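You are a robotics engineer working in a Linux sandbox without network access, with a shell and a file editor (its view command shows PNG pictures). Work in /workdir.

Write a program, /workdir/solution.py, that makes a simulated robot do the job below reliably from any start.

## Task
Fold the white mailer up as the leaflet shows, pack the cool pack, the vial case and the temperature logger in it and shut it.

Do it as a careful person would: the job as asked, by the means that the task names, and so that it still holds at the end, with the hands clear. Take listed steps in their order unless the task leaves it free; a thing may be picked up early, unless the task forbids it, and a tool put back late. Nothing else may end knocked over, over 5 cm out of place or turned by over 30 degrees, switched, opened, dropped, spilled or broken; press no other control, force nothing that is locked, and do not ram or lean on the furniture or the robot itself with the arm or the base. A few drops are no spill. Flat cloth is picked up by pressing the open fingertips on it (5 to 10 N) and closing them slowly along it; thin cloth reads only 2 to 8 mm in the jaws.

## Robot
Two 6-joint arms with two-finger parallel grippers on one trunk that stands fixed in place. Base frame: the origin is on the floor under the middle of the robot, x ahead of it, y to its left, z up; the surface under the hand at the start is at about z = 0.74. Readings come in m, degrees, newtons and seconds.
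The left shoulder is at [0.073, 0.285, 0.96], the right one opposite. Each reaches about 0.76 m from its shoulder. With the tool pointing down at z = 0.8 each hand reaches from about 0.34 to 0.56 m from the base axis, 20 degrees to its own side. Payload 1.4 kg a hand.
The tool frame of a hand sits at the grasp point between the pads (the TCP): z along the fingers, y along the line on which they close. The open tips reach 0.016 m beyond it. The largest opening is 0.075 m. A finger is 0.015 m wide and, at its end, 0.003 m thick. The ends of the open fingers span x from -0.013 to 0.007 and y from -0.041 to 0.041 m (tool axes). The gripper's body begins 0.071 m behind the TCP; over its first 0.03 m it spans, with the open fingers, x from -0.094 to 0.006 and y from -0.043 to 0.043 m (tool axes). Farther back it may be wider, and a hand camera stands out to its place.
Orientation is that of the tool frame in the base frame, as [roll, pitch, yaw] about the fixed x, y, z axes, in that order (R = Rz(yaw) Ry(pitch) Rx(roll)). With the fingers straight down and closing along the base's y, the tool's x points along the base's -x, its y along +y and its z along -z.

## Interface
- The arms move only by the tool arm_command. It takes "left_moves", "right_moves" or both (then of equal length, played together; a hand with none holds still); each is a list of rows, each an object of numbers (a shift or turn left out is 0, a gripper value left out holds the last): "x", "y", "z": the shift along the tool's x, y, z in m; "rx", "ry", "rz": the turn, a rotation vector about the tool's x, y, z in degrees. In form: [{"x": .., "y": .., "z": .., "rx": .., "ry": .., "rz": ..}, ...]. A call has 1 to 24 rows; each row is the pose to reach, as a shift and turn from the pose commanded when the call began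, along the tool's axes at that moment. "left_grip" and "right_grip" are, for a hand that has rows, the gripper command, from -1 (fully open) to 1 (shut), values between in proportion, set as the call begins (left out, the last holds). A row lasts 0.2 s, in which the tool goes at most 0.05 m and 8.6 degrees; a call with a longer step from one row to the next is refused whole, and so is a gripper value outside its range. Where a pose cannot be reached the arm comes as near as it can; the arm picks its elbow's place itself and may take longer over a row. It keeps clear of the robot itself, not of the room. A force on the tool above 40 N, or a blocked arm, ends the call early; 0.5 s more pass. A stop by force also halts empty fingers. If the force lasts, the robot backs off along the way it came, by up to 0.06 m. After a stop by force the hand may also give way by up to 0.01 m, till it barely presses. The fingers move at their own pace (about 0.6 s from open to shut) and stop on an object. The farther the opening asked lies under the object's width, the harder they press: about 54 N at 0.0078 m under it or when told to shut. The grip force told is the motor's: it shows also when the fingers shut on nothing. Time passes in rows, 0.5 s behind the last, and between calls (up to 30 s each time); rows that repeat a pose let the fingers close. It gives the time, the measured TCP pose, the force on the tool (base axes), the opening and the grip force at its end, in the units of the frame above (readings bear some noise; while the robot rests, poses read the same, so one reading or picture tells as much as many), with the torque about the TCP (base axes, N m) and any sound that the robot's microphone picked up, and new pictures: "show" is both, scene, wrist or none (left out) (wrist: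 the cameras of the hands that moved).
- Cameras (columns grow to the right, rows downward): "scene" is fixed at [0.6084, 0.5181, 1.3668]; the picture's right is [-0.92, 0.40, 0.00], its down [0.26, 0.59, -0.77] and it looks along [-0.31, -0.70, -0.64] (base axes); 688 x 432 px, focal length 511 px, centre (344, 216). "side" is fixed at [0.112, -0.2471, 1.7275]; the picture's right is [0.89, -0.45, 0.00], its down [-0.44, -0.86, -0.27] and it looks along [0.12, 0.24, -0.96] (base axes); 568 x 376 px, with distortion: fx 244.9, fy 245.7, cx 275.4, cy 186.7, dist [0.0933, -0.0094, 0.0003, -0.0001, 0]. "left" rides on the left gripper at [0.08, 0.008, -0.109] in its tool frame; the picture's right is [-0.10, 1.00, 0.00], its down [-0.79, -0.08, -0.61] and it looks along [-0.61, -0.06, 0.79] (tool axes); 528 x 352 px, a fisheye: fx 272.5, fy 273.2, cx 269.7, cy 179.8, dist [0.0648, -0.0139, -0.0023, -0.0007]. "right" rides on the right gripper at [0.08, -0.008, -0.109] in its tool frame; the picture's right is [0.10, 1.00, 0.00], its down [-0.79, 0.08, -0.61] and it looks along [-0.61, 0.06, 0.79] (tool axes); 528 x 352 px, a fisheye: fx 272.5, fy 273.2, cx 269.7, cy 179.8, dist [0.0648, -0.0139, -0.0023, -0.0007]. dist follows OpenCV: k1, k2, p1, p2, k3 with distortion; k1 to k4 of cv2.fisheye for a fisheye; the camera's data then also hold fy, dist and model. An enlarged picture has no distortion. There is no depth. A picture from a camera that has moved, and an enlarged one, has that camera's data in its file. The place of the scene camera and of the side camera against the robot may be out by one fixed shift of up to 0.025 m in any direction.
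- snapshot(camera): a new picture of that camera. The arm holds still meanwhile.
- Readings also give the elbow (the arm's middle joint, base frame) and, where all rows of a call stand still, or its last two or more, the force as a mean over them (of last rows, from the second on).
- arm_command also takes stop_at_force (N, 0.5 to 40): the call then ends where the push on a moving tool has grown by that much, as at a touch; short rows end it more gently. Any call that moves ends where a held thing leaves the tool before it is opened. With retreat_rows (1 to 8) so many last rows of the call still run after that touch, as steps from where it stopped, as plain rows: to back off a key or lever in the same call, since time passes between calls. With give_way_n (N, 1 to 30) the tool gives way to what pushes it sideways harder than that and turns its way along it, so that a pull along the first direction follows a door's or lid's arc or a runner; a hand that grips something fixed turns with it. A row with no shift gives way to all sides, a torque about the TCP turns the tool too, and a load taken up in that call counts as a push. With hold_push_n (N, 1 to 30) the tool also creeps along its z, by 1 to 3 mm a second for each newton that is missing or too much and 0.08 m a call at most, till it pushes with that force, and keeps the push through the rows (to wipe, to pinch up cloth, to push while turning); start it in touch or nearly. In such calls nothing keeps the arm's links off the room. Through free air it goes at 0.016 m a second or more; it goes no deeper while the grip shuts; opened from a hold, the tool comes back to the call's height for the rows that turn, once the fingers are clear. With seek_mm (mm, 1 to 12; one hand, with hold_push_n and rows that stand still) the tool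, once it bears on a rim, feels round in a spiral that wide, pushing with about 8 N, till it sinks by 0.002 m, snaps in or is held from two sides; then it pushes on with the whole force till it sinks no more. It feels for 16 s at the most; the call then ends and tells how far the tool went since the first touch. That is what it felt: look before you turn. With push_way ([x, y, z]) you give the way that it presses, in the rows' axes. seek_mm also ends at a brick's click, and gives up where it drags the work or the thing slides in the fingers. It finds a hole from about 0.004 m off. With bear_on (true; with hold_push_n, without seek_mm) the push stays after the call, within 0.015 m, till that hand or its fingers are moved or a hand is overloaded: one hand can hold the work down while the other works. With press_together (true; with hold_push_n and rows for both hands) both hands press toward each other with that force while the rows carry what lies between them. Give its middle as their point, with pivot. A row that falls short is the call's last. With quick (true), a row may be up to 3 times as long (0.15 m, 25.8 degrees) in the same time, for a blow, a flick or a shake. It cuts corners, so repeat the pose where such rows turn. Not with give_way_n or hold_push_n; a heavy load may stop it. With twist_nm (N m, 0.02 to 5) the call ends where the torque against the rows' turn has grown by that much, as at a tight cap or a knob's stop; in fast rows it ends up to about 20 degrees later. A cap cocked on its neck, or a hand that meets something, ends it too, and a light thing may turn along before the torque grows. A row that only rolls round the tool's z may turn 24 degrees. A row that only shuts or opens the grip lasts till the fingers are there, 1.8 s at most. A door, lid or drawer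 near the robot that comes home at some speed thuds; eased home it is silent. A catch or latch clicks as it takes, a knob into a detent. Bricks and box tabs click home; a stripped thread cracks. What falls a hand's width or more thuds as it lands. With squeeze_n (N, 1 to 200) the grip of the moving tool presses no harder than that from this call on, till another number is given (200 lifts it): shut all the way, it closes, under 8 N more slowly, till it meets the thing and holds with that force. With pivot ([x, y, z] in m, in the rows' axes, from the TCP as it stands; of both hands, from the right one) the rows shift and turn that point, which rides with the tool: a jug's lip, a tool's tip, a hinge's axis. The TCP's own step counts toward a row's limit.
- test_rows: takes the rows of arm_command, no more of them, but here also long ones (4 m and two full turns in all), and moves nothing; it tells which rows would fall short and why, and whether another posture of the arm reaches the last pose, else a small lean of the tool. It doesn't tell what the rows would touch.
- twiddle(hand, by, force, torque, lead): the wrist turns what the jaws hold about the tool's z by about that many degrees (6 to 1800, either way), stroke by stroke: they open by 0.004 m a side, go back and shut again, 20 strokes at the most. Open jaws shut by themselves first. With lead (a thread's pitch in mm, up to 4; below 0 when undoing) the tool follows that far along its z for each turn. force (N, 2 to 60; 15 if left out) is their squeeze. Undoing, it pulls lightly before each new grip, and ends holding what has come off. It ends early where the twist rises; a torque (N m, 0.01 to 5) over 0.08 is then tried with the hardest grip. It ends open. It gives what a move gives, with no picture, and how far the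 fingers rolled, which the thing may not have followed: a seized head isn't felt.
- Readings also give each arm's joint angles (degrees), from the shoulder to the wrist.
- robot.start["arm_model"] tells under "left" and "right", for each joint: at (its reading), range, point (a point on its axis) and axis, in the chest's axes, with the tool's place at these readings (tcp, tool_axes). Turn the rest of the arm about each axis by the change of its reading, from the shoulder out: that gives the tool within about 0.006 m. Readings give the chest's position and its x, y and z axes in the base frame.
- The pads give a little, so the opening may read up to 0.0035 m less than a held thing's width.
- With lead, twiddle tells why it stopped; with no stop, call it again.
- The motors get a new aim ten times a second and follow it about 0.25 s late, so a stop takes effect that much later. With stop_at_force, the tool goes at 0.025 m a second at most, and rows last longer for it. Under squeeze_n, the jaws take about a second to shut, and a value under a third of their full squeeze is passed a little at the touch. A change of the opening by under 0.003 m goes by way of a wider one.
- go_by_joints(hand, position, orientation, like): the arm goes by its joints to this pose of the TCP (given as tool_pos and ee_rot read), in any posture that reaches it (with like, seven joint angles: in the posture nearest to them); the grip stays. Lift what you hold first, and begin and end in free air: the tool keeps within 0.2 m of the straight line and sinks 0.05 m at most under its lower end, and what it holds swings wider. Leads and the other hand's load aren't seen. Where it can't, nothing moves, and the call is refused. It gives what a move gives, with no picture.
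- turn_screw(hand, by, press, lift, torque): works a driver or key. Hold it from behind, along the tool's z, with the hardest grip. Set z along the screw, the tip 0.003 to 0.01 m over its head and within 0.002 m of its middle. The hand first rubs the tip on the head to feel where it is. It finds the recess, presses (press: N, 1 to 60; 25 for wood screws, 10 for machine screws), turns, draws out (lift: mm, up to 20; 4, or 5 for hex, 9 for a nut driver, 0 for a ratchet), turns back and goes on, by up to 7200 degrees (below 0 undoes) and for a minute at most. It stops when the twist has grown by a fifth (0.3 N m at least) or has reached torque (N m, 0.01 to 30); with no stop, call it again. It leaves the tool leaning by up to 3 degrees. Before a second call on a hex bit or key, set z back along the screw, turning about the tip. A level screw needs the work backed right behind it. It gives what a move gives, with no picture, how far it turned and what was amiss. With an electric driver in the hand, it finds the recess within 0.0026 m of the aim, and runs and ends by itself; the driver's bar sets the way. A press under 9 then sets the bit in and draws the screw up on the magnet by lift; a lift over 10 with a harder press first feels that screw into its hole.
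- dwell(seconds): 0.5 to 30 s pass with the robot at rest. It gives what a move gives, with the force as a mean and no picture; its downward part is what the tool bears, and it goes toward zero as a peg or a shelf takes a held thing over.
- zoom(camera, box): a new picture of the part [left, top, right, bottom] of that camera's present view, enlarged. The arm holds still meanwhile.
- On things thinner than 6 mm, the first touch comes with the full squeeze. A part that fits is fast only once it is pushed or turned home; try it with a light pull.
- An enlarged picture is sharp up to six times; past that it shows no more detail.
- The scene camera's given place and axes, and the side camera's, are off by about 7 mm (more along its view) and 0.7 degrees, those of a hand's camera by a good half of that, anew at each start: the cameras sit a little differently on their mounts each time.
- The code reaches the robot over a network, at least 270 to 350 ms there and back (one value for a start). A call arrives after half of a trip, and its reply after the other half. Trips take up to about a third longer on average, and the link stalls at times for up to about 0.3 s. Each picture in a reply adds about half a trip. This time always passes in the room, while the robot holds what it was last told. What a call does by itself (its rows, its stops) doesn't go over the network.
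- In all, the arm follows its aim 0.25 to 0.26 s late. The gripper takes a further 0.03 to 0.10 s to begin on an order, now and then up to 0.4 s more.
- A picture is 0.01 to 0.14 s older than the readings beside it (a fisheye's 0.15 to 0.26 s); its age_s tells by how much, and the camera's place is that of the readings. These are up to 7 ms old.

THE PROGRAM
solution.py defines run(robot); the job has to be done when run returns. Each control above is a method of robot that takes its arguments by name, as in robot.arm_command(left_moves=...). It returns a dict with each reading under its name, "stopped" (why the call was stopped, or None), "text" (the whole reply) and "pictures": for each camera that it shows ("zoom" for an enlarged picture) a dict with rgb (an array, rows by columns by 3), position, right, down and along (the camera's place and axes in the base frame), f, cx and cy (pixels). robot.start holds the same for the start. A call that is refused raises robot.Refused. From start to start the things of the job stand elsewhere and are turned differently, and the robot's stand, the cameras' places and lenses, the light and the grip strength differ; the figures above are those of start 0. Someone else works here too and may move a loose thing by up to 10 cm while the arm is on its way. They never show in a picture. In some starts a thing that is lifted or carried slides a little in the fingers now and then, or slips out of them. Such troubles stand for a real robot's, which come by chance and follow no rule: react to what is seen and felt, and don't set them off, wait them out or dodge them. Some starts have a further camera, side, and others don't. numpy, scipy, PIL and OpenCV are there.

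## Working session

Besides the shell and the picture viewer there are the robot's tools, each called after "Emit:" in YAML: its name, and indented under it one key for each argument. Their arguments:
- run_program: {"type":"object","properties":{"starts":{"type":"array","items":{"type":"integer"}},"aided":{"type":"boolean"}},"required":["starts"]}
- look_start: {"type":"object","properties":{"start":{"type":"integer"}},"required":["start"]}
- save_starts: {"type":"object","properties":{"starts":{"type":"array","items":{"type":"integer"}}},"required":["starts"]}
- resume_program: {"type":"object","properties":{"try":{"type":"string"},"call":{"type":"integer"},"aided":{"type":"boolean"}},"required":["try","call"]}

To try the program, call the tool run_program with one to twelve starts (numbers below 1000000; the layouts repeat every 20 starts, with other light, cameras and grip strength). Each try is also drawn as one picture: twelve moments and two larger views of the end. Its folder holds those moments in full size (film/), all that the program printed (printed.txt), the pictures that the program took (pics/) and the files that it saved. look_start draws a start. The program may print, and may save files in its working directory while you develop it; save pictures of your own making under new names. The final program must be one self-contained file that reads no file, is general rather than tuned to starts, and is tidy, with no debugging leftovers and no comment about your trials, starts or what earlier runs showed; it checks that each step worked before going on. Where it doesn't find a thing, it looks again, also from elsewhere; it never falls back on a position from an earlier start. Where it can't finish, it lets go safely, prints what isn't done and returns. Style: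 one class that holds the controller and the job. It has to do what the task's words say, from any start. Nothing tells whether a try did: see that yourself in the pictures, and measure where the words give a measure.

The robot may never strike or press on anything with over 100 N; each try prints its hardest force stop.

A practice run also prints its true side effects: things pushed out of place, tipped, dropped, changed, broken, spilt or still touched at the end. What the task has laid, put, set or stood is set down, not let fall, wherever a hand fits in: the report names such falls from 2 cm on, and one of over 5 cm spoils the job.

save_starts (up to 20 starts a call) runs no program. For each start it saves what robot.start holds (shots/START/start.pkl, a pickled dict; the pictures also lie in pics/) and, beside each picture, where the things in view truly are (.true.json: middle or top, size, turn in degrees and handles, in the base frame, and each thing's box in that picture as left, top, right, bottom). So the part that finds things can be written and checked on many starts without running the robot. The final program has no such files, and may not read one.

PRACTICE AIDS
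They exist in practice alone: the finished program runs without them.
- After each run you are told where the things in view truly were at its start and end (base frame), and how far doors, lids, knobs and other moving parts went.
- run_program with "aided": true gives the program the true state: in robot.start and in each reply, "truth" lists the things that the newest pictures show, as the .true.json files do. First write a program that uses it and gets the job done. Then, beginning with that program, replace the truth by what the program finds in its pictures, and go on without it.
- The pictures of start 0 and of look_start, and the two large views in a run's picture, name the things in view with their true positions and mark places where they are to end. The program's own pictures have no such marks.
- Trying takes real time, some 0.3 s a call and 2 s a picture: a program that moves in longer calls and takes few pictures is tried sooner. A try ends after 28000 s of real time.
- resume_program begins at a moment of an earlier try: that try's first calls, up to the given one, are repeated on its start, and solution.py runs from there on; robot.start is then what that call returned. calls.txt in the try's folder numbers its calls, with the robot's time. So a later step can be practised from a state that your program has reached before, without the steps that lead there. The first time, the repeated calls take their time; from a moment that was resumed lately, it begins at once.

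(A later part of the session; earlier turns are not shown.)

```bash
cd /workdir; cat src/b_vision.py; cat check.py; cat devwrap.py
```

```text
# ---------------------------------------------------------------- pictures

def make_view(picture, hand, joints, camera):
    """A hand camera's picture with its lens, its pose and the maps that the fits work on."""
    rgb = cv2.GaussianBlur(picture["rgb"].astype(np.float32), (0, 0), 0.7) + 2
    smooth = cv2.GaussianBlur(rgb, (0, 0), 1.0)
    bottom = smooth[int(0.72 * len(rgb)):].reshape(-1, 3)
    fingers = bottom[bottom[:, 1] < np.percentile(bottom[:, 1], 40)].mean(0)  # they are grey
    dark = smooth.max(2) < 0.42 * np.percentile(rgb[..., 1], 90)
    dark = cv2.dilate(cv2.morphologyEx(dark.astype(np.uint8), cv2.MORPH_OPEN, np.ones((7, 7))), np.ones((5, 5)))
    hsv = cv2.cvtColor(np.clip(smooth * fingers.mean() / fingers, 0, 255).astype(np.uint8), cv2.COLOR_RGB2HSV)
    green = np.log(smooth[..., 1] / smooth[..., 0] * fingers[0] / fingers[1])
    card = (dark == 0) * np.clip((0.065 - green) / 0.03, -1, 1)  # card 1, table -1
    dark[:int(0.35 * len(rgb))] = 0  # the fingers don't reach up there
    usable = (dark == 0) & (hsv[..., 1] < 100)
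    usable[:3] = usable[-3:] = usable[:, :3] = usable[:, -3:] = False
    return SimpleNamespace(
        hand=hand, joints=joints, camera=camera, rgb=rgb, hsv=hsv, lens=np.r_[picture["dist"][::-1], 1],
        focal=np.array([picture["f"], picture["fy"]]), centre=np.array([picture["cx"], picture["cy"]]),
        red=rgb[..., 0].copy(), usable=usable.astype(np.float32), card=(usable * card).astype(np.float32))


def project(view, points, camera=None):
    seen = unapply(view.camera if camera is None else camera, points)
    radius = np.hypot(seen[..., 0], seen[..., 1]) + 1e-9
    angle = np.minimum(np.arctan2(radius, seen[..., 2]), 1.35)
    return seen[..., :2] * (angle * np.polyval(view.lens, angle ** 2) / radius)[..., None] * view.focal + view.centre


def sight_lines(view, pixels):
    """The directions of pixels in the camera's axes."""
    flat = (np.asarray(pixels, float) - view.centre) / view.focal
    radius = angle = np.linalg.norm(flat, axis=-1, keepdims=True) + 1e-9
    for _ in range(12):
        angle = radius / np.polyval(view.lens, angle ** 2)
    return np.concatenate([flat / radius * np.sin(angle), np.cos(angle)], -1)


def on_level(view, pixels, height):
    """Where pixels lie on the level at this height over the table."""
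    lines = sight_lines(view, pixels) @ view.camera[:3, :3].T
    eye = view.camera[:3, 3]
    return eye + lines * (TABLE + height - eye[2]) / np.minimum(lines[..., 2:], -1e-3)


def sample(image, pixels):
    rows = pixels.astype(np.float32).reshape(-1, pixels.shape[-2], 2)
    return cv2.remap(image, rows, None, cv2.INTER_LINEAR).reshape(pixels.shape[:-1])


def fingertip_points():
    """The corners of the open fingers that the hand's camera sees as their tips."""
    return np.array([[5.5, side * (OPEN / 2 + 1.5), 15] for side in (-1, 1)])


def find_fingertip(view, guess):
    left, top = int(guess[0]) - 32, int(guess[1]) - 25
    patch = cv2.resize(view.rgb[top:top + 60, left:left + 64, 1], None, fx=4, fy=4, interpolation=cv2.INTER_CUBIC)
    level = (np.percentile(patch[-40:], 15) + np.percentile(patch[:60], 30)) / 2
    for _ in range(2):
        mask = cv2.morphologyEx((patch < level).astype(np.uint8), cv2.MORPH_OPEN,
                                cv2.getStructuringElement(cv2.MORPH_ELLIPSE, (9, 9)))
        labels = cv2.connectedComponents(mask)[1]
        rows, columns = np.nonzero(labels == np.bincount(labels[-1], minlength=2)[1:].argmax() + 1)
        if not len(rows) or not 20 < rows.min() < 210:
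            return np.full(2, np.nan)
        row, column = rows.min(), columns[rows < rows.min() + 10].mean()
        near = patch[:, max(0, int(column) - 5):int(column) + 5]
        behind, finger = np.median(near[row - 20:row - 8]), np.median(near[row + 10:row + 24])
        if behind < 1.6 * finger:
            return np.full(2, np.nan)
        level = (behind + finger) / 2
    return np.array([left + (column + 0.5) / 4 - 0.5, top + row / 4 - 0.5])


# ---------------------------------------------------------------- finding the mailer

def search_mailer(views, place, angles, reach, swing):
    """The place within reach and swing where the shape covers most card and is ringed by most table."""
    frames, probes = panel_frames(angles), []
    for view in views:
        eye = unapply(on_table(place), view.camera[:3, 3])
        inner, outer = (np.vstack([folded(frames, RIM.panel, RIM.point + d * RIM.normal)[k::3]
                                   for k, d in enumerate(depths)]) for depths in ((-4, -12, -25), (4, 10, 20)))
        inner = inner[np.isfinite(first_hit(frames, eye, inner))]
        outer = outer[np.isinf(first_hit(frames, eye, outer))]
        inner, outer = (points[np.linspace(0, len(points) - 1, 150).astype(int)] for points in (inner, outer))
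        probes.append(np.vstack([inner, outer]))

    def scores(places):
        total = 0
        for view, points in zip(views, probes):
            c, s = cos(places[:, 2:]), sin(places[:, 2:])
            world = np.stack([places[:, :1] + c * points[:, 0] - s * points[:, 1],
                              places[:, 1:2] + s * points[:, 0] + c * points[:, 1], 0 * c + points[:, 2] + TABLE], -1)
            total = total + sample(view.card, project(view, world)) @ np.repeat([1, -1], 150) / 300 / len(views)
        return total

    best = np.array([place], float)
    for step, twist in ((20, 9), (7, 3), (2.5, 1)):
        shifts = step * np.arange(-(reach // step), reach // step + 1)
        turns = twist * np.arange(-(swing // twist), swing // twist + 1)
        places = (best[:, None] + grid(shifts, shifts, turns)).reshape(-1, 3)
        score = np.concatenate([scores(part) for part in np.array_split(places, len(places) // 1000 + 1)])
        best, reach, swing = places[np.argsort(-score)[:3]], step, twist
    return best[0], score.max()


def visible_rim(view, camera, place, frames):
    """Which rim samples show as an edge, and where they lie on the face that is turned to the camera."""
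    eye = unapply(on_table(place), camera[:3, 3])
    facing = np.sign([unapply(frame, eye)[2] - 1.5 for frame in frames])
    flat = RIM.point + 1.5 * facing[RIM.panel, None] * UP
    hidden = first_hit(frames, eye, folded(frames, RIM.panel, flat)) < 0.992
    backed = np.isfinite(first_hit(frames, eye, folded(frames, RIM.panel, flat + 4 * RIM.normal)))
    return ~hidden & (RIM.cut | ~backed), flat


def rim_pixels(view, camera, place, frames, numbers, flat):
    return project(view, apply(on_table(place), folded(frames, numbers, flat)), camera)


def measure_rim(view, camera, place, frames, reach):
    """Looks across each visible rim sample for the drop in brightness at the card's edge."""
    shown, flat = visible_rim(view, camera, place, frames)
    here, beyond, along = (rim_pixels(view, camera, place, frames, RIM.panel, flat + step)
                           for step in (0, RIM.normal, np.cross(RIM.normal, UP)))
    normal = (along - here)[:, ::-1] * [1, -1]
    normal /= np.linalg.norm(normal, axis=1, keepdims=True) + 1e-9
    normal *= np.sign(np.sum(normal * (beyond - here), 1))[:, None]
    steps = np.arange(-reach - 1, reach + 1.01, 0.5)
    across = here[:, None] + normal[:, None] * steps[:, None]
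    profile = sample(view.red, across)
    drop = (profile[:, :-2] - profile[:, 2:]) / (profile.max(1, keepdims=True) + 1)
    peak = drop[:, 1:-1].argmax(1) + 1
    before, top, after = (drop[np.arange(len(peak)), peak + k] for k in (-1, 0, 1))
    offset = steps[peak + 1] + 0.5 * np.clip(0.5 * (before - after) / (before - 2 * top + after - 1e-9), -1, 1)
    shown &= sample(view.usable, across).min(1) > 0.5
    return SimpleNamespace(shown=shown, flat=flat, pixel=here + normal * offset[:, None], normal=normal, drop=top)


def fit_mailer(views, place, angles, place_spread, hinge_spread, camera_spread, reaches):
    """Fits the place, the hinges named in hinge_spread and each camera's pose to the card's edges."""
    free = list(hinge_spread)
    first = np.r_[place, [angles[name] for name in free], np.zeros(6 * len(views))]
    scale = np.r_[[place_spread] * 3, list(hinge_spread.values()), np.tile(np.repeat(camera_spread, 3), len(views))]

    def unpack(x):
        bent = {**angles, **dict(zip(free, x[3:]))}
        cameras = [view.camera @ small_pose(six * np.repeat([1, np.pi / 180], 3))
                   for view, six in zip(views, x[3 + len(free):].reshape(-1, 6))]
        return bent, panel_frames(bent), cameras

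    def misses(x):
        _, frames, cameras = unpack(x)
        return np.concatenate([
            np.sum((rim_pixels(view, camera, x[:3], frames, RIM.panel, rim.flat) - rim.pixel) * rim.normal, 1)
            for view, camera, rim in zip(views, cameras, rims)])

    x = first.copy()
    for reach in reaches:
        _, frames, cameras = unpack(x)
        rims = [measure_rim(view, camera, x[:3], frames, reach) for view, camera in zip(views, cameras)]
        shown = np.concatenate([rim.shown for rim in rims])
        trust = shown * np.concatenate([(rim.drop > 0.04) * np.where(RIM.cut, 1, 0.3) for rim in rims])
        miss = misses(x)
        jacobian = np.stack([(misses(x + 0.01 * step) - miss) / 0.01 for step in np.eye(len(x))], 1)
        step = np.zeros(len(x))
        for _ in range(5):
            weight = trust / (1 + ((miss + jacobian @ step) / (0.25 * reach)) ** 2) ** 2
            information = (jacobian.T * weight) @ jacobian + np.diag(scale ** -2.0)
            step = -np.linalg.solve(information, (jacobian.T * weight) @ miss + (x - first) / scale ** 2)
        x += step
    met = (trust > 0) & (np.abs(miss + jacobian @ step) < 1)
    shown, met = (np.bincount(np.tile(RIM.panel, len(views)), mask, len(PANELS)) for mask in (shown, met))
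    bent, _, cameras = unpack(x)
    return SimpleNamespace(place=x[:3], angles=bent, cameras=cameras, covariance=np.linalg.inv(information),
                           met=met.sum(), share=met.sum() / max(shown.sum(), 1),
                           amiss=[name for name, k, n in zip(PANELS, met, shown) if k < 0.45 * n - 2])


def edge_map(view):
    """For each pixel and each of twelve directions, how much speaks for an edge that runs that way."""
    logs = np.log(view.rgb)
    slopes = [np.stack([cv2.Sobel(channel, cv2.CV_32F, *order, scale=1 / 8) for order in ((1, 0), (0, 1))], -1)
              for channel in (logs[..., 0] / 0.035, (logs[..., 1] - logs[..., 0]) / 0.016)]
    maps = []
    for angle in range(0, 180, 15):
        line = np.zeros((7, 7), np.float32)
        columns, rows = np.round(3 + np.outer(ray(angle), np.linspace(-3, 3, 13))).astype(int)
        np.add.at(line, (rows, columns), 1 / 13)
        along, across = (np.hypot(*(cv2.filter2D(slope @ ray(a).astype(np.float32), -1, line) for slope in slopes))
                         for a in (angle, angle + 90))
        strength = np.maximum(across - 2 * along, 0) ** 2
        maps.append((cv2.GaussianBlur(strength / (1 + strength), (0, 0), 0.7) - 0.2) * view.usable)
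    return np.stack(maps, -1)


def add_evidence(view, place, near, far):
    """Adds the edge map, and sight lines that meet card (1) or don't (-1), to a view of the mailer."""
    pixels = grid(*(np.arange(4, size, 7) for size in view.red.shape[::-1]))
    eye, lines = view.camera[:3, 3], sight_lines(view, pixels) @ view.camera[:3, :3].T
    x, y, _ = on_level(view, pixels, 0).T
    labels = view.card[pixels[:, 1], pixels[:, 0]]
    labels = np.where((x > near + 10) & (x < far - 10) & (np.abs(y - place[1]) < 300), labels, np.minimum(labels, 0))
    close = np.linalg.norm(np.cross(lines, apply(on_table(place), (40, 0, 40)) - eye), axis=1) < 280
    kept = close & (np.abs(labels) > 0.3)
    view.edges, view.probes, view.labels = edge_map(view), eye + 100 * lines[kept], labels[kept]


def agreement(views, place, angles):
    """How well the mailer in this shape and place explains the edges and the card in the pictures."""
    frames, box, total = panel_frames(angles), on_table(place), 0
    for view in views:
        shown, flat = visible_rim(view, view.camera, place, frames)
        here, along = (rim_pixels(view, view.camera, place, frames, RIM.panel[shown], (flat + step)[shown])
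                       for step in (0, 5 * np.cross(RIM.normal, UP)))
        run = along - here
        directions = np.round(np.degrees(np.arctan2(run[:, 1], run[:, 0])) / 15).astype(int) % 12
        columns, rows = np.clip(np.round(here), 0, np.array(view.red.shape[::-1]) - 1).astype(int).T
        covered = np.isfinite(first_hit(frames, unapply(box, view.camera[:3, 3]), unapply(box, view.probes)))
        total += view.edges[rows, columns, directions] @ np.linalg.norm(run, axis=1) + 2 * covered @ view.labels
    return total


SCANS = {"back": (-3, 130, 1.6), "lid": (-36, 94, 2), "front": (-3, 130, 3), "tuck": (-20, 110, 4),
         "wall": (-3, 100, 2), "inner": (-4, 130, 3), "ear": (-60, 130, 4), "wing": (-30, 130, 4)}


def scan_hinges(views, place, angles, names, least):
    """Turns each of these hinges through its range, and leaves it where the pictures agree best."""
    for kind, span in SCANS.items():
        for name in (name for name in HINGES if name in names and name.endswith(kind)):
            trials = [angles] + [{**angles, name: angle} for angle in np.arange(*span) if angle > least.get(name, -90)]
            angles = max(trials, key=lambda trial: agreement(views, place, trial) + 8 * (trial is angles))
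    return angles


def fit_shape(views, place, angles, changed, fixed, least):
    """The mailer's place and shape from a guess.

    The changed hinges may be far out, the fixed ones are known, and some are known to be bent by at least so much.
    """
    place, _ = search_mailer(views, place, angles, *((120, 27) if len(views) <= 2 else (240, 63)))
    doubtful = set(changed)
    for _ in range(3):
        place = fit_mailer(views, place, angles, 10, {}, (1, 0.25), (6, 4, 3)).place
        before, angles = angles, scan_hinges(views, place, angles, doubtful - fixed, least)
        spread = {name: (4 if name in doubtful else 1.5) for name in HINGES if name not in fixed}
        fit = fit_mailer(views, place, angles, 10, spread, (1, 0.25), (6, 4, 3, 2))
        place, angles = fit.place, fit.angles
        jumped = {name for name in HINGES if abs(angles[name] - before[name]) > 10}
        if not jumped and (doubtful | fixed).issuperset(fit.amiss):
            break
        doubtful |= {*fit.amiss, *(PANELS[name].parent for name in fit.amiss)}
        if jumped:
            place, _ = search_mailer(views, place, angles, 40, 9)
    fit.score = agreement(views, place, angles)
    return fit


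# ---------------------------------------------------------------- finding the things to pack

ITEMS = {  # length, width and height; range of hue
    "cool pack": SimpleNamespace(size=np.array([72, 44, 17.0]), hue=(97, 114)),
    "vial case": SimpleNamespace(size=np.array([70, 36, 18.0]), hue=(18, 32)),
< truncated lines 269-350 >
...:
            fr=[f for f in inspect.stack(0)[2:12] if f.filename.endswith('main.py') and f.function not in('play','move','settle','take_views','<genexpr>','bear','retire','ease_back','push_round','hold_flat','hold_floor')]
            s.rec[k]=(v,f'{fr[0].function}:{fr[0].lineno}' if fr else '',info)
    def measured(s,hand):
        w=s.arms[hand].way; f=np.linalg.norm(w.force)
        return pose(-w.force/f*(4 if f<20 and s.lagging() else 0))@w.pose if f else w.pose
    def lagging(s): return any(f.function=='push_round' for f in inspect.stack(0)[1:5])
    def opening(s,h): return max(s.arms[h].width,getattr(s,'held',0))
    def send(s,rows,options):
        for row in rows:
            S={}
            for h in HANDS:
                a=s.arms[h]; way,q,qc=row[h] if h in row else (a.way,a.joints,a.sent)
                S[h]=(body.arm_spheres(KK[h],qc,h,a.width),body.arm_spheres(KK[h],q,h,a.width)*1000)
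                if h in row and s.on:
                    m=np.degrees(np.minimum(q-a.limits[:,0],a.limits[:,1]-q)); s.note('joint',m.min(),f'{h[0]}J{m.argmin()+1}')
                    s.note('elbow',np.degrees(q[2]),h[0]); s.note('plat',1000*body.platform_gap(S[h][0]),h[0])
                    P=S[h][1][:-17-6]; P=np.vstack([P,S[h][1][-17:]]); w=P[:,2]-TABLE
                    s.note('behind',-((P[:,0]+P[:,3]*1.1-0.466*np.minimum(w,270)).max()-s.place[0]),h[0])
                    if h=='left':
                        k=P[:,0]>300; s.note('left',-((P[k,1]+P[k,3]-np.interp(w[k]-P[k,3],[70,71,135,136],[5,25,25,50])).max(initial=0)-s.place[1]))
                    B=S[h][1][S[h][1][:,3]>0]; s.note('table',(B[:,2]-B[:,3]-TABLE).min(),h[0])
                    g=card_gap(B,s.box,s.angles,s.skip)
                    if s.skip and h=='right' and s.angles['back']<60 and s.arms['left'].way.force.any() and row is rows[-1]:
                        for b in range(50,165,4):
                            for l in (0,-10,-20): gg=card_gap(S['left'][1],s.box,{**s.angles,'back':b,'lid':l},[n for n in PANELS if n not in LID]); s.note('swing',gg[0],f'{b} {gg[1:]}')
                    pass; s.note('card',g[0],f'{h[0]} {g[1]} {g[2]}')
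            if s.on: s.note('arms',1000*body.gap(S['left'][0],S['right'][0]))
        for hand,(way,joints,sent) in rows[-1].items():
            a=s.arms[hand]; a.way,a.joints,a.sent=way,joints,sent; s.reply[hand+'_joint angles']=np.insert(np.degrees(joints),2,0)
    def take_views(s,paths): s.play(paths,dict.fromkeys(paths,OPEN),step=45,twist=8); return []
    def look(s,*a,**k): s.take_views({h:[s.aimed(h,*LOOKOUTS[0][:2])] for h in HANDS})
    def seek_item(s,name): s.items[name]=np.array([450,400*(1 if name=='cool pack' else -1),0])
    def pick(s,h,name,grasps):
        s.items[name]=np.array([450,400*SIDE[h],15*SIDE[h]]); g=grasps[0]; s.on=False; s.move(OTHER[h], s.way(OTHER[h], (340, 280, 160), -UP, -U, frame=WORLD))
        s.move(h,Way(pose(CARRY*UP)@on_table(s.items[name])@g.tool,NO_PUSH,FINGERTIP),width=g.width); s.held=g.width; s.on=True; s.load=h,name,g; return g
A0={'right wing':10}; A1={**A0,'back':48}; A2={**A1,'front':6,'left inner':16,'right inner':16}
A3={**A2,'front':87,'left front ear':-33,'right front ear':-33}; A4={**A3,'back':88,'front':82,'left back ear':-33,'right back ear':-33}
A5={**A4,**{f'{h} {w} ear':85 for h in HANDS for w in('front','back')}}
A6={**A5,**{f'{h} {w}':90 for h in HANDS for w in('wall','top','inner')},'back':86}; A7={**A6,'left wing':88,'right wing':88}; A8={**A7,'tuck':51,'back':84}
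LID=('back','lid','tuck','left wing','right wing','left back ear','right back ear')
def holding(d,a,h): d.holding(a,h)
A45={**A4,'back':78,'right front ear':85,'right back ear':85}
STEPS={'looks':(A6,lambda d:[d.take_views({h:[d.aimed(h,*l[:2])] for h in HANDS}) for l in LOOKOUTS],()),'looks0':({},lambda d:[d.take_views({h:[d.aimed(h,*l[:2])] for h in HANDS}) for l in LOOKOUTS],()),'wingpry':({},lambda d:d.pry_wing(),()),'lid':(A0,lambda d:d.raise_lid(),()),'frontpry':(A1,lambda d:d.pry_front(),()),
 'sidepry':(A1,lambda d:[(d.pry_side(h),d.look()) for h in HANDS],()),'front':(A2,lambda d:d.fold_front(),()),'back':(A3,lambda d:d.fold_back(),LID),
 'earsL':(A45,lambda d:holding(d,d.fold_ears,'left'),()),'earsR':(A4,lambda d:holding(d,d.fold_ears,'right'),()),'sideL':(A5,lambda d:holding(d,d.fold_side,'left'),()),'sideR':({**A5,'right wing':0,'left wall':90,'left top':90,'left inner':90},lambda d:holding(d,d.fold_side,'right'),()),
 'retry':({**A5,'left wall':54,'left top':38,'left inner':70},lambda d:holding(d,d.fold_side,'left'),()),
 'pack':(A6,lambda d:[(d.pack(n),d.look()) for n in SLOTS],()),'wingL':(A6,lambda d:holding(d,d.fold_wing,'left'),()),'wingR':(A6,lambda d:holding(d,d.fold_wing,'right'),()),
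 'tuck':(A7,lambda d:holding(d,d.fold_tuck,'right'),LID),'shut':(A8,lambda d:d.shut_lid('right'),LID),
 'slide':({},lambda d:d.slide(d.place+[5,5,3]),()),'slide2':(A4,lambda d:d.slide(d.place+[5,5,3]),()),'slide3':(A6,lambda d:d.slide(d.place+[5,5,3]),()),'close':({},lambda d:d.tour(CLOSE_UPS),())}
def check(name,places,verbose=True):
    A,f,skip=STEPS[name]; rec={}
    for p in places:
        d=Dry(p,A); d.skip=skip
        try: f(d); d.look()
        except RuntimeError as e: d.note('fail',-1,str(e)); import traceback; print('   FAIL',p,e,[f'{x.name}:{x.lineno}' for x in traceback.extract_tb(sys.exc_info()[2])][2:5])
        for k,v in d.rec.items():
            if k not in rec or v[0]<rec[k][0]: rec[k]=v+(p,)
    lim=dict(joint=3,elbow=42,plat=15,arms=14,behind=-140,left=-435,table=8,card=4,swing=12)
    print(name,' '.join(f'{k} {rec[k][0]:.0f}' for k in lim if k in rec))
    for k in lim:
        if k in rec and rec[k][0]<lim[k]: print('      ',k,f'{rec[k][0]:.0f}',*rec[k][1:])
if __name__=='__main__':
    names=sys.argv[1].split(',') if sys.argv[1]!='all' else STEPS
    places=eval(sys.argv[2]) if len(sys.argv)>2 else [(390,0,0)]
    for n in names: check(n,places)
# logging subclass of the real program (development only)
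import sys, pickle, json, os, time, traceback, inspect
sys.path.insert(0,'/workdir')
import numpy as np, cv2
import main
from main import *
np.set_printoptions(precision=1,suppress=True,linewidth=200)
SH={'front wall':'front','back wall':'back','lid':'lid','tuck flap':'tuck'}
for s_ in HANDS:
    for n,k in (('front ear','front ear'),('back ear','back ear'),('outer wall','wall'),('wall top','top'),('inner wall','inner'),('lid wing','wing')): SH[s_+' '+n]=s_+' '+k
AB={'front':'F','back':'B','lid':'lid','tuck':'tuck'}
for s_ in HANDS:
    for n,k in (('front ear','fe'),('back ear','be'),('wall','o'),('top','t'),('inner','i'),('wing','w')): AB[s_+' '+n]=s_[0].upper()+k
PV={'front wall':(-51.5,0),'back wall':(51.5,0),'left outer wall':(0,93.4),'right outer wall':(0,-93.4)}
def read_truth(r):
    ang={}; items={}; P=[];Q=[]; yaw=None; extra=None
    for t in r.get('truth') or []:
        n=t['name']
        if 'now' in t and n[13:] in SH: ang[SH[n[13:]]]=t['now']
        if n=='white mailer': P.append((0,0));Q.append(t['centre'][:2]); yaw=np.radians(t['yaw']+90); extra=(round(t['centre'][2]*1000-741),t.get('tilt'))
        if n[13:] in PV and 'pivot' in t: P.append(PV[n[13:]]);Q.append(t['pivot'][:2])
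        if n in ITEMS: items[n]=np.r_[np.array(t['centre'][:2])*1000,t['yaw']+90,t['centre'][2]*1000-740,t.get('tilt',0)]
    place=None
    if len(P)>1 or yaw is not None:
        P=np.array(P,float);Q=np.array(Q)*1000; p=P-P.mean(0); q=Q-Q.mean(0)
        if len(P)>2 or yaw is None: yaw=np.arctan2((p[:,0]*q[:,1]-p[:,1]*q[:,0]).sum(),(p*q).sum())
        place=np.r_[Q.mean(0)-turn(UP,yaw)[:2,:2]@P.mean(0),np.degrees(yaw)]
    return place,ang,items,extra
class Counter:
    def __init__(s,robot,d): s.r=robot; s.d=d; s.start=robot.start; s.Refused=robot.Refused
    def __getattr__(s,name):
        f=getattr(s.r,name)
        def g(**a):
            r=f(**a); s.d.n+=1; s.d.seen(r); return r
        return g
def fmt(ang,thr=0.6): return ' '.join(f'{AB[k]}={v:.0f}' for k,v in ang.items() if abs(v)>thr)
class Dev(Packer):
    def __init__(s,robot,state=None):
        s.n=0; s.out=open('log.txt','w'); s.tplace=None; s.tang={}; s.titems={}; s.textra=None; s.fresh={}; s.gauge=np.eye(4); s.shown={}
        s.data=[]; s.shots=[]; s.t0=time.time(); s.ims=[]; s.states={}
        if state:
            s.robot=Counter(robot,s); s.reply=robot.start
            s.__dict__.update(pickle.load(open(f'/workdir/runs/{state[0]}/state.pkl','rb'))[state[1]]); s.seen(robot.start); s.load=None; s.attempt=0; s.clicked=False; s.adrift=getattr(s,"adrift",set())
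        else: s.seen(robot.start); super().__init__(Counter(robot,s))
    def log(s,*a): print(*a,file=s.out,flush=True)
    def mark(s,name=''):
        skip=('send','robot','reply','out','data','shots','ims','states','t0','views')
        s.states[s.n]=pickle.loads(pickle.dumps({k:v for k,v in s.__dict__.items() if k not in skip}))
        pickle.dump(s.states,open('state.pkl','wb')); s.log(f'== {s.n} {name} t={s.reply.get("t")} real={time.time()-s.t0:.0f}')
    def seen(s,r):
        p,a,i,e=read_truth(r); s.fresh=a
        if p is not None: s.tplace=p
        s.tang.update(a); s.titems.update(i); s.textra=e
    def true_place(s,p=None):
        M=s.gauge@on_table(s.tplace if p is None else p); return np.r_[M[:2,3],np.degrees(np.arctan2(M[1,0],M[0,0]))]
    def caller(s):
        names=[f.function+':'+str(f.lineno) for f in inspect.stack(0)[2:8] if f.function not in('play','move','settle','take_views','<listcomp>','<lambda>','snap')]
        return names[0] if names else ''
    def send(s,rows,options):
        super().send(rows,options); r=s.reply; o=[]
        for h in HANDS:
            if h not in rows[0]:
                a=s.arms[h]
                if a.way.force.any():
                    e=((apply(s.measured(h),a.way.point)-apply(a.way.pose,a.way.point))@s.box[:3,:3])*[1,SIDE[h],1]
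                    if np.abs(e-s.__dict__.get('lasthold',0)).max()>1.5: o.append(f'({h[0]} e{e} f{np.array(r[h+"_wrist_force"])})'); s.lasthold=e
                continue
            a=s.arms[h]; e=apply(s.measured(h),a.way.point)-apply(a.way.pose,a.way.point); m=np.array([1,SIDE[h],1])
            o.append(f'{h[0]} {s.tip(h)} e{(e@s.box[:3,:3])*m}'+(f' F{(a.way.force@s.box[:3,:3])*m}' if a.way.force.any() else '')+(f' w{s.opening(h):.0f}' if s.opening(h)>0.5 else '')+(f' g{r[h+"_gripper_force"]:.0f}' if r[h+'_gripper_force']>2 and s.opening(h)>0.5 else ''))
            s.data.append((s.n,h,a.sent,read_joints(r,h),a.way.force,r[h+'_wrist_force'],rows[-2][h][2] if len(rows)>1 else None))
        ch={k:v for k,v in s.fresh.items() if abs(v-s.shown.get(k,0))>1}; s.shown.update(ch)
        d=''
        if s.tplace is not None and s.place.any():
            dp=s.true_place()-s.place
            if np.abs(dp).max()>1.5: d=f'dp{dp}'
            if s.textra and (abs(s.textra[0])>2): d+=f' z{s.textra}'
        extra=[k+': '+str(v) for k,v in r.items() if not (k in('t','text','stopped','truth','pictures') or k.startswith(('left_','right_','chest')) or 'allow a turn' in k or 'stops so far' in k)]
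        s.log(s.n,s.caller(),*o,'|',fmt(ch,-1),d,*extra)
    def view(s,hand):
        v=super().view(hand); p=s.reply['pictures'][hand]
        s.shots.append(dict(n=s.n,hand=hand,picture=p,joints=v.joints,camera=v.camera,tplace=s.tplace,gauge=s.gauge,tang=dict(s.tang),fresh=dict(s.fresh),titems=dict(s.titems),place=np.array(s.place),angles=dict(s.angles),who=s.caller()))
        return v
    def sight_blank(s,view,place):
        r=super().sight_blank(view,place)
        if r is None: s.log('  no sight',view.hand)
        return r
    def calibrate(s,views):
        t=time.time(); s.log('coarse',s.place,'true',s.tplace)
        if not super().calibrate(views): s.log('NOT CALIBRATED'); return False
        for h,a in s.arms.items():
            x=a.errors; E=[]
            for seen in s.blank_sightings[-1][1]:
                if seen.hand==h:
                    A=s.box@seen.camera@np.linalg.inv(camera_mount(a)); B=tool_pose(a,seen.joints); E.append(np.r_[B[:3,3]-A[:3,3],apart(A,B)[1]])
            s.log(' ',h,np.degrees(x[:6]),x[6:9],np.degrees(x[9:12]),x[12:15],np.degrees(x[15:18]),round(x[18],2),'rms',np.sqrt(np.mean(np.square(E),0)),'tips',np.nanstd(s.fingertips[h],0).ravel())
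        s.log('place',s.place,'true',s.tplace,f'{time.time()-t:.1f}s')
        if s.tplace is not None: s.gauge=s.box@np.linalg.inv(on_table(s.tplace))
        return True
    def sight_near(s,view,name):
        r=super().sight_near(view,name); s.log_items([name]); return r
    def find_items(s,views,names):
        super().find_items(views,names); s.log_items(names)
    def fit_state(s,views,expected):
        t=time.time(); f=super().fit_state(views,expected)
        def show(n):
            a=f.angles[n]; t=s.tang.get(n,0)
            return f"{AB[n]}={a:.0f}"+(f"/{t:.0f}{'' if n in s.fresh else '?'}" if abs(a-t)>2.5 else '')
        s.log('  look',f.place,'err',f.place-s.true_place() if s.tplace is not None else '',f'sh {f.share:.2f} {time.time()-t:.0f}s',*[show(n) for n in HINGES if max(abs(f.angles[n]),abs(s.tang.get(n,0)))>2.5],*(['amiss',[AB.get(n,n) for n in f.amiss]] if f.amiss else []))
        s.shots[-1].update(expected=expected,fit=f)
        return f
    def look(s,*a,**k):
        r=super().look(*a,**k); s.mark('look'); return r
    def clear_hands(s):
        s.log('  clear_hands',sys.exc_info()[1]); super().clear_hands()
    def log_items(s,names):
        for n in names:
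            t=s.true_place(s.titems[n][:3]) if n in s.titems else None; e=None
            if t is not None and n in s.items: e=s.items[n]-t; e[2]=(e[2]+90)%180-90
            s.log('  item',n,s.items.get(n),'err',e)
    def map_table(s,views):
        super().map_table(views); s.log('near',s.near,'far',s.far,'left',s.left); cv2.imwrite('room.png',np.clip(s.room[::-1,::-1]*3+(s.room[::-1,::-1]>0)*60,0,255).astype(np.uint8))
    def save(s):
        pickle.dump(s.data,open('data.pkl','wb')); pickle.dump(s.shots,open('shots.pkl','wb')); s.mark('end')
    def guarded(s,f):
        try: f()
        except Exception: s.log(traceback.format_exc())
        s.save()

def find_state(robot):
    import glob,re
    t=robot.start['t']
    if t<1: return None
    for f in sorted(glob.glob('/workdir/runs/*/log.txt'))[::-1]:
        for n,tt in re.findall(r'^== (\d+) .* t=([\d.]+) ',open(f).read(),re.M):
            if abs(float(tt)-t)<0.05: return f.split('/')[-2],int(n)
    raise Exception('no state for t=%s'%t)
def run_all(robot,only=None):
    state=find_state(robot); d=Dev(robot,state); d.log('state',state)
    def job():
        steps=[d.prepare,d.lift_lid,d.pry_walls,d.raise_walls,d.turn_ears,d.lock_sides,d.pack_all,d.turn_flaps,d.shut]
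        if state: steps=steps[5 if max(d.angles[h+' wall'] for h in HANDS)>30 else 4 if d.angles['back']>70 else 1:]
        for step in steps:
            step(); d.mark(step.__name__); d.save()
            if step.__name__==only: break
    d.guarded(job)
```

```bash
cd /workdir; cat /tmp/c.py; cat ed.py; cat dg.sh; grep -c leant runs/06*/log.txt | grep -v ':0'; grep -h leant runs/06*/log.txt | cut -c1-260 | head -30; sed -n 265,330p src/b_vision.py
```

```text
import sys; sys.path.insert(0,'/workdir')
import re,glob,os; os.chdir('/workdir')
from q10 import *
from multiprocessing import Pool
def job(a):
    run,n=a; L=open(f'runs/{run}/log.txt').read(); m=re.search(r'near (\S+) far (\S+)',L)
    import io,contextlib; o=io.StringIO()
    with contextlib.redirect_stdout(o):
        for s,v,f in replay(run,[n],float(m[1]),float(m[2])): print('      lid',round(f.angles['lid']),'tuck',round(f.angles['tuck']),'score',round(f.score))
    return o.getvalue()
if __name__=='__main__':
    J=[]
    for d in sorted(glob.glob('runs/06[13]*')):
        run=os.path.basename(d); prev=None
        for s,pair in looks(run):
            if s['expected'].get('lid',0)>80 and (prev is None or s['n']>prev+1) and s['n']<(470 if run=='063_start1' else 999): J.append((run,s['n']))
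            prev=s['n']
    with Pool(os.cpu_count()) as p:
        for r in p.imap(job,J): print(re.sub(r"\[('|\]).*\n +",' ',r),end='',flush=True)
def sub(f,a,b,c=1):
    f='/workdir/'+(f if '/' in f or f.startswith(('dev','check')) else 'src/'+f); s=open(f).read(); assert a in s,(f,a[:80]); assert c!=1 or s.count(a)==1,('many',f,a[:80]); open(f,'w').write(s.replace(a,b))
def cut(f,a,b,new):
    """replace from the start of a up to (not including) b"""
    f='/workdir/'+(f if '/' in f or f.startswith(('dev','check')) else 'src/'+f); s=open(f).read(); i=s.index(a); j=s.index(b,i+len(a)) if b else len(s); open(f,'w').write(s[:i]+new+s[j:])
#!/bin/bash
# digest of runs
for d in "$@"; do echo "## $d"; python - "$d" <<'P'
import sys,re
d=sys.argv[1]; L=open(d+'/log.txt').read().split('\n'); out=[]; looks=0
for l in L:
    if l.startswith('  look'): looks+=1
    m=re.match(r'== (\d+) (\w+) t=([\d.]+)',l)
    if m and m[2] not in('look','end'): out.append(f'{m[2]}@{m[1]}({looks})'); looks=0
    if m and m[2]=='end': last=f'end@{m[1]} t={m[3]} ({looks})'
    if 'Error' in l and not l.startswith(' ') or 'clear_hands' in l and 'None' not in l and l.startswith('  clear') or 'heard' in l and 'click' not in l: out.append('\n   !'+l.strip()[:170]+'\n  ')
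print('  ',' '.join(out),last)
P
head -12 $d/printed.txt | cut -c1-200; done
runs/061_start10/log.txt:2
runs/061_start11/log.txt:1
runs/061_start13/log.txt:1
runs/061_start17/log.txt:1
runs/061_start18/log.txt:3
runs/061_start8/log.txt:1
runs/063_start1/log.txt:2
runs/063_start14/log.txt:1
runs/063_start15/log.txt:2
runs/063_start38/log.txt:2
runs/063_start8/log.txt:1
67 raise_lid:1469 (l e[-0.5 -1.9  3.8] f[-1.4  0.7 21.4]) r [ 29.5  69.3 113.6] e[ 6.6  3.3 -0.9] F[-2.4 -0.  -0.6] w75 | Rw=14 lid=3 B=97 tuck=-4 dp[-4.1 -5.1 -3.4] the left forearm leant on something, up to 6 N: 
68 raise_lid:1470 r [132.6 161.5  86.9] e[-0.9  1.5  2.1] w75 | B=44 lid=1 dp[-4.1 -5.1 -3.4] the left forearm leant on something, up to 5 N: 
92 raise_lid:1469 r [ 29.5  68.7 111.1] e[ 6.6  2.7 -3.4] F[-2.4  0.  -0.6] w75 | Rw=11 lid=3 B=98 dp[-2.8 -4.2 -2.7] the left forearm leant on something, up to 4 N: 
131 raise_lid:1469 (l e[-3.4 -6.2  5.2] f[-0.7 -0.6 21.4]) r [ 28.7  70.2 113.3] e[ 5.8  4.2 -1.2] F[-2.4  0.  -0.6] w75 | Rw=15 lid=3 B=97 tuck=-4 dp[-3.8 -4.8 -3.6] the left forearm leant on something, up to 4 N: 
94 raise_lid:1469 (l e[-2.  -5.7  6.2] f[-0.6  0.5 21.1]) r [ 27.5  68.6 112.1] e[ 4.6  2.6 -2.4] F[-2.4 -0.  -0.6] w75 | Rw=11 B=98 tuck=-3 dp[-4.4 -4.7 -3.8] the left forearm leant on something, up to 7 N: 
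61 raise_lid:1469 (l e[-4.4 -7.1  6.6] f[-1.2  1.3 21.9]) r [ 25.8  69.  110.3] e[ 2.9  3.  -4.2] F[-2.4 -0.  -0.6] w75 | Rw=12 lid=3 B=98 dp[-4.  -4.7 -3.6] the left forearm leant on something, up to 4 N: 
207 right_wall:1340 r [-19.4  85.4  30.1] e[ 2.7 -3.1  7.2] F[ 0. -0. -7.] w3 g20 | F=91 dp[ 3.3  3.1 -0.5] the right forearm leant on something, up to 9 N: 
208 right_wall:1341 r [-22.   84.7  29.2] e[ 1.5 -3.8  3.9] w3 g20 |  dp[ 3.9  3.3 -0.7] the right forearm leant on something, up to 9 N: 
54 raise_lid:1469 (l e[-1.5 -4.9  6.8] f[-0.5  1.3 21.1]) r [ 30.   69.6 110.4] e[ 7.1  3.6 -4.1] F[-2.4 -0.  -0.6] w75 | Rw=12 lid=2 B=98 dp[-2.8 -3.2 -2.7] the left forearm leant on something, up to 5 N: 
78 raise_lid:1488 r [ 31.6  69.2 110. ] e[ 8.6  3.2 -4.5] F[-2.4 -0.  -0.6] w75 | Rw=13 B=97 lid=2 dp[-3.8 -4.1 -2.9] the left forearm leant on something, up to 5 N: 
79 raise_lid:1489 r [133.4 158.8  83. ] e[-0.  -1.2 -1.9] w75 | B=45 lid=1 dp[-3.7 -4.1 -2.9] the left forearm leant on something, up to 5 N: 
53 raise_lid:1488 (l e[-5.8  0.7  3.9] f[-2.5  2.7 26.5]) r [ 38.8  73.7 113.2] e[15.8  7.7 -1.3] F[-2.4  0.  -0.6] w75 | Rw=13 B=77 tuck=-6 dp[-21.3   6.2 -16. ] the left forearm leant on something, up to 5 N: 
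89 raise_lid:1488 (l e[-3.9 -6.5  6. ] f[-0.2  0.4 20.9]) r [ 31.   70.  113.1] e[ 8.1  4.  -1.4] F[-2.4  0.  -0.6] w75 | Rw=11 B=97 lid=2 dp[-3.3 -4.5 -3.8] the left forearm leant on something, up to 6 N: 
90 raise_lid:1489 r [131.  159.9  85.7] e[-2.5 -0.1  0.8] w74 | B=44 lid=1 dp[-3.7 -4.5 -4. ] the left forearm leant on something, up to 5 N: 
87 raise_lid:1488 r [ 30.6  69.  111.4] e[ 7.7  3.  -3.1] F[-2.4 -0.  -0.6] w75 | Rw=18 B=99 lid=2 dp[-1.6 -4.2 -2.2] the left forearm leant on something, up to 6 N: 
88 raise_lid:1489 r [131.  157.9  84.6] e[-2.5 -2.1 -0.3] w74 | B=45 dp[-1.7 -4.2 -2.4] the left forearm leant on something, up to 4 N: 
52 raise_lid:1488 (l e[-0.9 -5.1  7. ] f[-0.8  0.8 21. ]) r [ 27.5  70.4 110.1] e[ 4.6  4.4 -4.4] F[-2.4  0.  -0.6] w75 | Rw=12 B=99 lid=3 dp[-1.9 -4.7 -3.3] the left forearm leant on something, up to 5 N: 

ITEMS = {  # length, width and height; range of hue
    "cool pack": SimpleNamespace(size=np.array([72, 44, 17.0]), hue=(97, 114)),
    "vial case": SimpleNamespace(size=np.array([70, 36, 18.0]), hue=(18, 32)),
    "temperature logger": SimpleNamespace(size=np.array([58, 28, 16.0]), hue=(5, 16))}
PACKING_LEAN = 30  # keeps the hand clear of the upright lid
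COMPASS = ray(np.arange(0, 360, 15.0))


def item_corners(size, place, lift=0.0):
    return apply(on_table(place), grid([-0.5, 0.5], [-0.5, 0.5], [0, 1]) * size + lift * UP)


def colour_patches(view, item, saturation=115):
    """The outlines of the patches that have an item's colour."""
    mask = cv2.inRange(view.hsv, (item.hue[0], saturation, 35), (item.hue[1], 255, 255))
    mask = cv2.morphologyEx(mask, cv2.MORPH_CLOSE, np.ones((5, 5)))
    outlines = cv2.findContours(mask, cv2.RETR_EXTERNAL, cv2.CHAIN_APPROX_NONE)[0]
    return [outline[:, 0].astype(float) for outline in outlines if cv2.contourArea(cv2.convexHull(outline)) > 60]


def sight_item(view, item, saturation=115):
    """Fits the item's block to each patch of its colour that the picture's edge cuts little or not at all."""
    sightings = []
    for outline in colour_patches(view, item, saturation):
        centre = on_level(view, outline.mean(0), item.size[2] / 2)
        distance = np.linalg.norm(centre - view.camera[:3, 3])
        extent = (outline @ COMPASS).max(0) + 0.5
        on_edge = outline[np.minimum(outline, view.red.shape[::-1] - outline).min(1) < 3]
        whole = (on_edge @ COMPASS).max(0, initial=-np.inf) < extent - 2
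        if distance > (800 if whole.all() else 250) or whole.sum() < 9:
            continue

        def misses(place):
            excess = (project(view, item_corners(item.size, place)) @ COMPASS).max(0) - extent
            return np.where(whole, excess, np.minimum(excess, 0))

        fit = min((least_squares(misses, [*centre[:2], yaw], max_nfev=20) for yaw in (0, 60, 120)),
                  key=lambda result: result.cost)
        miss = np.sqrt(np.mean(fit.fun ** 2)) * distance / view.focal[0]
        if miss < 4:
            sightings.append(SimpleNamespace(place=fit.x, miss=miss, distance=distance))
    return sightings


def make_grasp(name, yaw, lean=PACKING_LEAN, roll=0, skew=0):
    """The tool's pose against a thing that it holds by its sides, and the widths that go with it."""
    rotation = turn(UP, np.radians(yaw + skew)) @ axes(tilt(lean, roll), -U)
    length, width = ITEMS[name].size[[1, 0] if yaw % 180 else [0, 1]]
    opening = min(OPEN, width + 26 + abs(skew) / 2)
    height = 3 + 6.5 * abs(sin(lean)) + width / 2 * abs(sin(roll))
    return SimpleNamespace(tool=pose(height * UP - rotation @ FINGERTIP, rotation), width=width, opening=opening, yaw=yaw)


def packing_grasps(name):
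    return [make_grasp(name, yaw) for yaw in (0, 180)]


def any_grasps(name):
    """All grasps of a thing, the surest first."""
    yaws = (0, 180, 90, 270) if ITEMS[name].size[0] < OPEN - 12 else (0, 180)
    choices = itertools.product(yaws, (PACKING_LEAN, 15, 0, 42, -12), (0, -7, 7, -14, 14), (0, -12, 12, -24, 24))
    return [make_grasp(name, *choice) for choice in
            sorted(choices, key=lambda c: c[0] % 180 / 60 + abs(c[1] - PACKING_LEAN) / 60 + abs(c[2]) / 8 + abs(c[3]) / 12)]
```

```bash
cd /workdir; sed -n 1,22p check.py; cat body.py | head -70; for r in 061_start10 061_start11 061_start13 061_start17 061_start18 061_start8 063_start1 063_start15 063_start38 063_start8 063_start2 063_start4 063_start7 063_start19 063_start25; do echo $r $(grep -B14 -m1 'raise_lid' runs/$r/log.txt | grep look | tail -2 | head -1| cut -c1-50) $(grep -c leant runs/$r/log.txt); done
```

```text
# dry run of the steps: joint limits, gaps, room needed
import sys,pickle,inspect,numpy as np,cv2
import main; from main import *
import body,kin
ST=pickle.load(open('/workdir/shots/9/start.pkl','rb')); KK={h:kin.Kin(ST['arm_model'][h]) for h in HANDS}
DIST=[cv2.distanceTransform((RASTER!=i).astype(np.uint8),cv2.DIST_L2,5) for i in range(len(PANELS))]
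def card_gap(S,box,angles,skip=()):
    P=unapply(box,S[:,:3]); best=(999,'',0)
    for i,(n,F) in enumerate(zip(PANELS,panel_frames(angles))):
        if n in skip: continue
        p=unapply(F,P); c=np.clip(np.round(p[:,:2]+300),0,599).astype(int)
        d=np.hypot(DIST[i][c[:,1],c[:,0]]+np.linalg.norm(p[:,:2]+300-c,axis=1)*(np.abs(p[:,:2]).max(1)>299),p[:,2]-1.5)-1.5-S[:,3]
        best=min(best,(d.min(),n,int(d.argmin())))
    return best
class R: start=ST; Refused=KeyError
class Dry(Packer):
    def __init__(s,place,angles):
        super().__init__(R); s.place=np.array(place,float); s.angles.update(angles); s.reply=dict(ST); s.reply.update(stopped=None,text=''); s.rec={}; s.far=900; s.left=600; s.near=100; s.on=False
        for h in HANDS: s.move(h,s.aimed(h,*LOOKOUTS[0][:2]))
        s.on=True
    def note(s,k,v,info=''):
        if k not in s.rec or v<s.rec[k][0]:
import numpy as np
from kin import *
def seg(a,b,r,n): return np.c_[np.linspace(a,b,n),np.full(n,r)]
def finger_pts(w,fine=True):
    P=[]
    for d in ([0,4,9,15,21,28,36,44,52,60,68,76,83] if fine else [0,15,28,44,58,70,83]):
        th=np.interp(d,[0,28,68],[3,7,24]); x0=np.interp(d,[0,50,60,70],[-8,-53,-70,-95]); x1=np.interp(d,[0,30],[5,7])
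        for x in np.linspace(x0,x1,max(2,int((x1-x0)/(9 if fine else 16))+2)):
            for s in (-1,1):
                P.append([x,s*(w/2+th),16-d]); P.append([x,s*w/2,16-d])
    return np.array(P)/1000
def hand_spheres(h,w):
    F=finger_pts(w,False); S=[np.c_[F,np.zeros(len(F))]]
    for x in (-0.082,-0.044,-0.006): S.append(seg([x,-0.034,-0.080],[x,0.034,-0.080],0.013,5))
    S.append(seg([-0.044,0,-0.11],[-0.044,0,-0.17],0.032,4))
    S.append(seg([-0.08,0,-0.11],[-0.08,0,-0.115],0.02,1))
    y=0.008 if h=='left' else -0.008
    S.append(seg([-0.02,0,-0.135],[0.085,y,-0.122],0.008,8)); S.append([[0.089,y,-0.121,0.022]])
    return np.vstack(S)
def arm_spheres(K,q,h,w):
    M,P,A,Ms=K.chain(q); S=hand_spheres(h,w); S[:,:3]=S[:,:3]@M[:3,:3].T+M[:3,3]
    c=M[:3,:3]@[-0.0433,0,-0.1668]+M[:3,3]
    up=np.cross(A[2],P[3]-P[2]); up/=np.linalg.norm(up); up*=np.sign(up[2])
    L=[seg(P[1],P[2],0.042,8),seg(P[2]+up*0.055,P[3],0.036,9),seg(P[3]-A[3]*0.02,P[3]+A[3]*0.02,0.038,2),seg(P[3],c,0.033,3),seg(c,c+(P[4]-c)/np.linalg.norm(P[4]-c)*0.06,0.033,3)]
    return np.vstack([S]+L)
def gap(A,B):
    return (np.linalg.norm(A[:,None,:3]-B[None,:,:3],axis=2)-A[:,None,3]-B[None,:,3]).min()
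def platform_gap(S):
    S=S[np.r_[0:len(S)-25,len(S)-12:len(S)]]
    return (np.linalg.norm(np.maximum(0,np.maximum([-0.14,-0.43,0.80]-S[:,:3],S[:,:3]-[0.15,0.43,0.855])),axis=1)-S[:,3]).min()
061_start10 look [363.4 -3.7 1.7] err [0.2 0.4 0. ] sh 0. 2
061_start11 look [357.8 -38.5 2.8] err [-0.4 0.3 -0. ] sh 1
061_start13 look [350.8 -1.3 2.5] err [-0. 0.2 -0.2] sh 1
061_start17 look [357. -45. -1.3] err [0.3 0.2 0. ] sh 0. 1
061_start18 look [359. -52.5 3.1] err [0.4 0.2 0.3] sh 0. 3
061_start8 look [359.7 -54.4 -0.3] err [-0.5 -0.5 -0.1] sh 1
063_start1 look [348.3 -46.1 -0.8] err [ 0. 0.3 -0.1] sh 2
063_start15 look [360.8 0.9 1.4] err [-0.1 0.1 0.3] sh 2
063_start38 look [355.8 -44.5 2.5] err [0.4 0.3 0.4] sh 0. 2
063_start8 look [360.6 -53.4 0.3] err [-0.4 0. 0.1] sh 1
063_start2 look [297. -31.7 0.9] err [-0.7 0.7 0.2] sh 0
063_start4 look [311.6 -2.2 2.6] err [-0.6 0.9 -0.2] sh 0
063_start7 look [302.9 -41.2 -2.8] err [-1.1 -0.3 -0.2] sh 0
063_start19 look [356.6 -4.4 -0.3] err [ 0.1 -0.5 0.1] sh 0
063_start25 look [297.4 1.2 2.4] err [-1.3 0.9 0.1] sh 0
```

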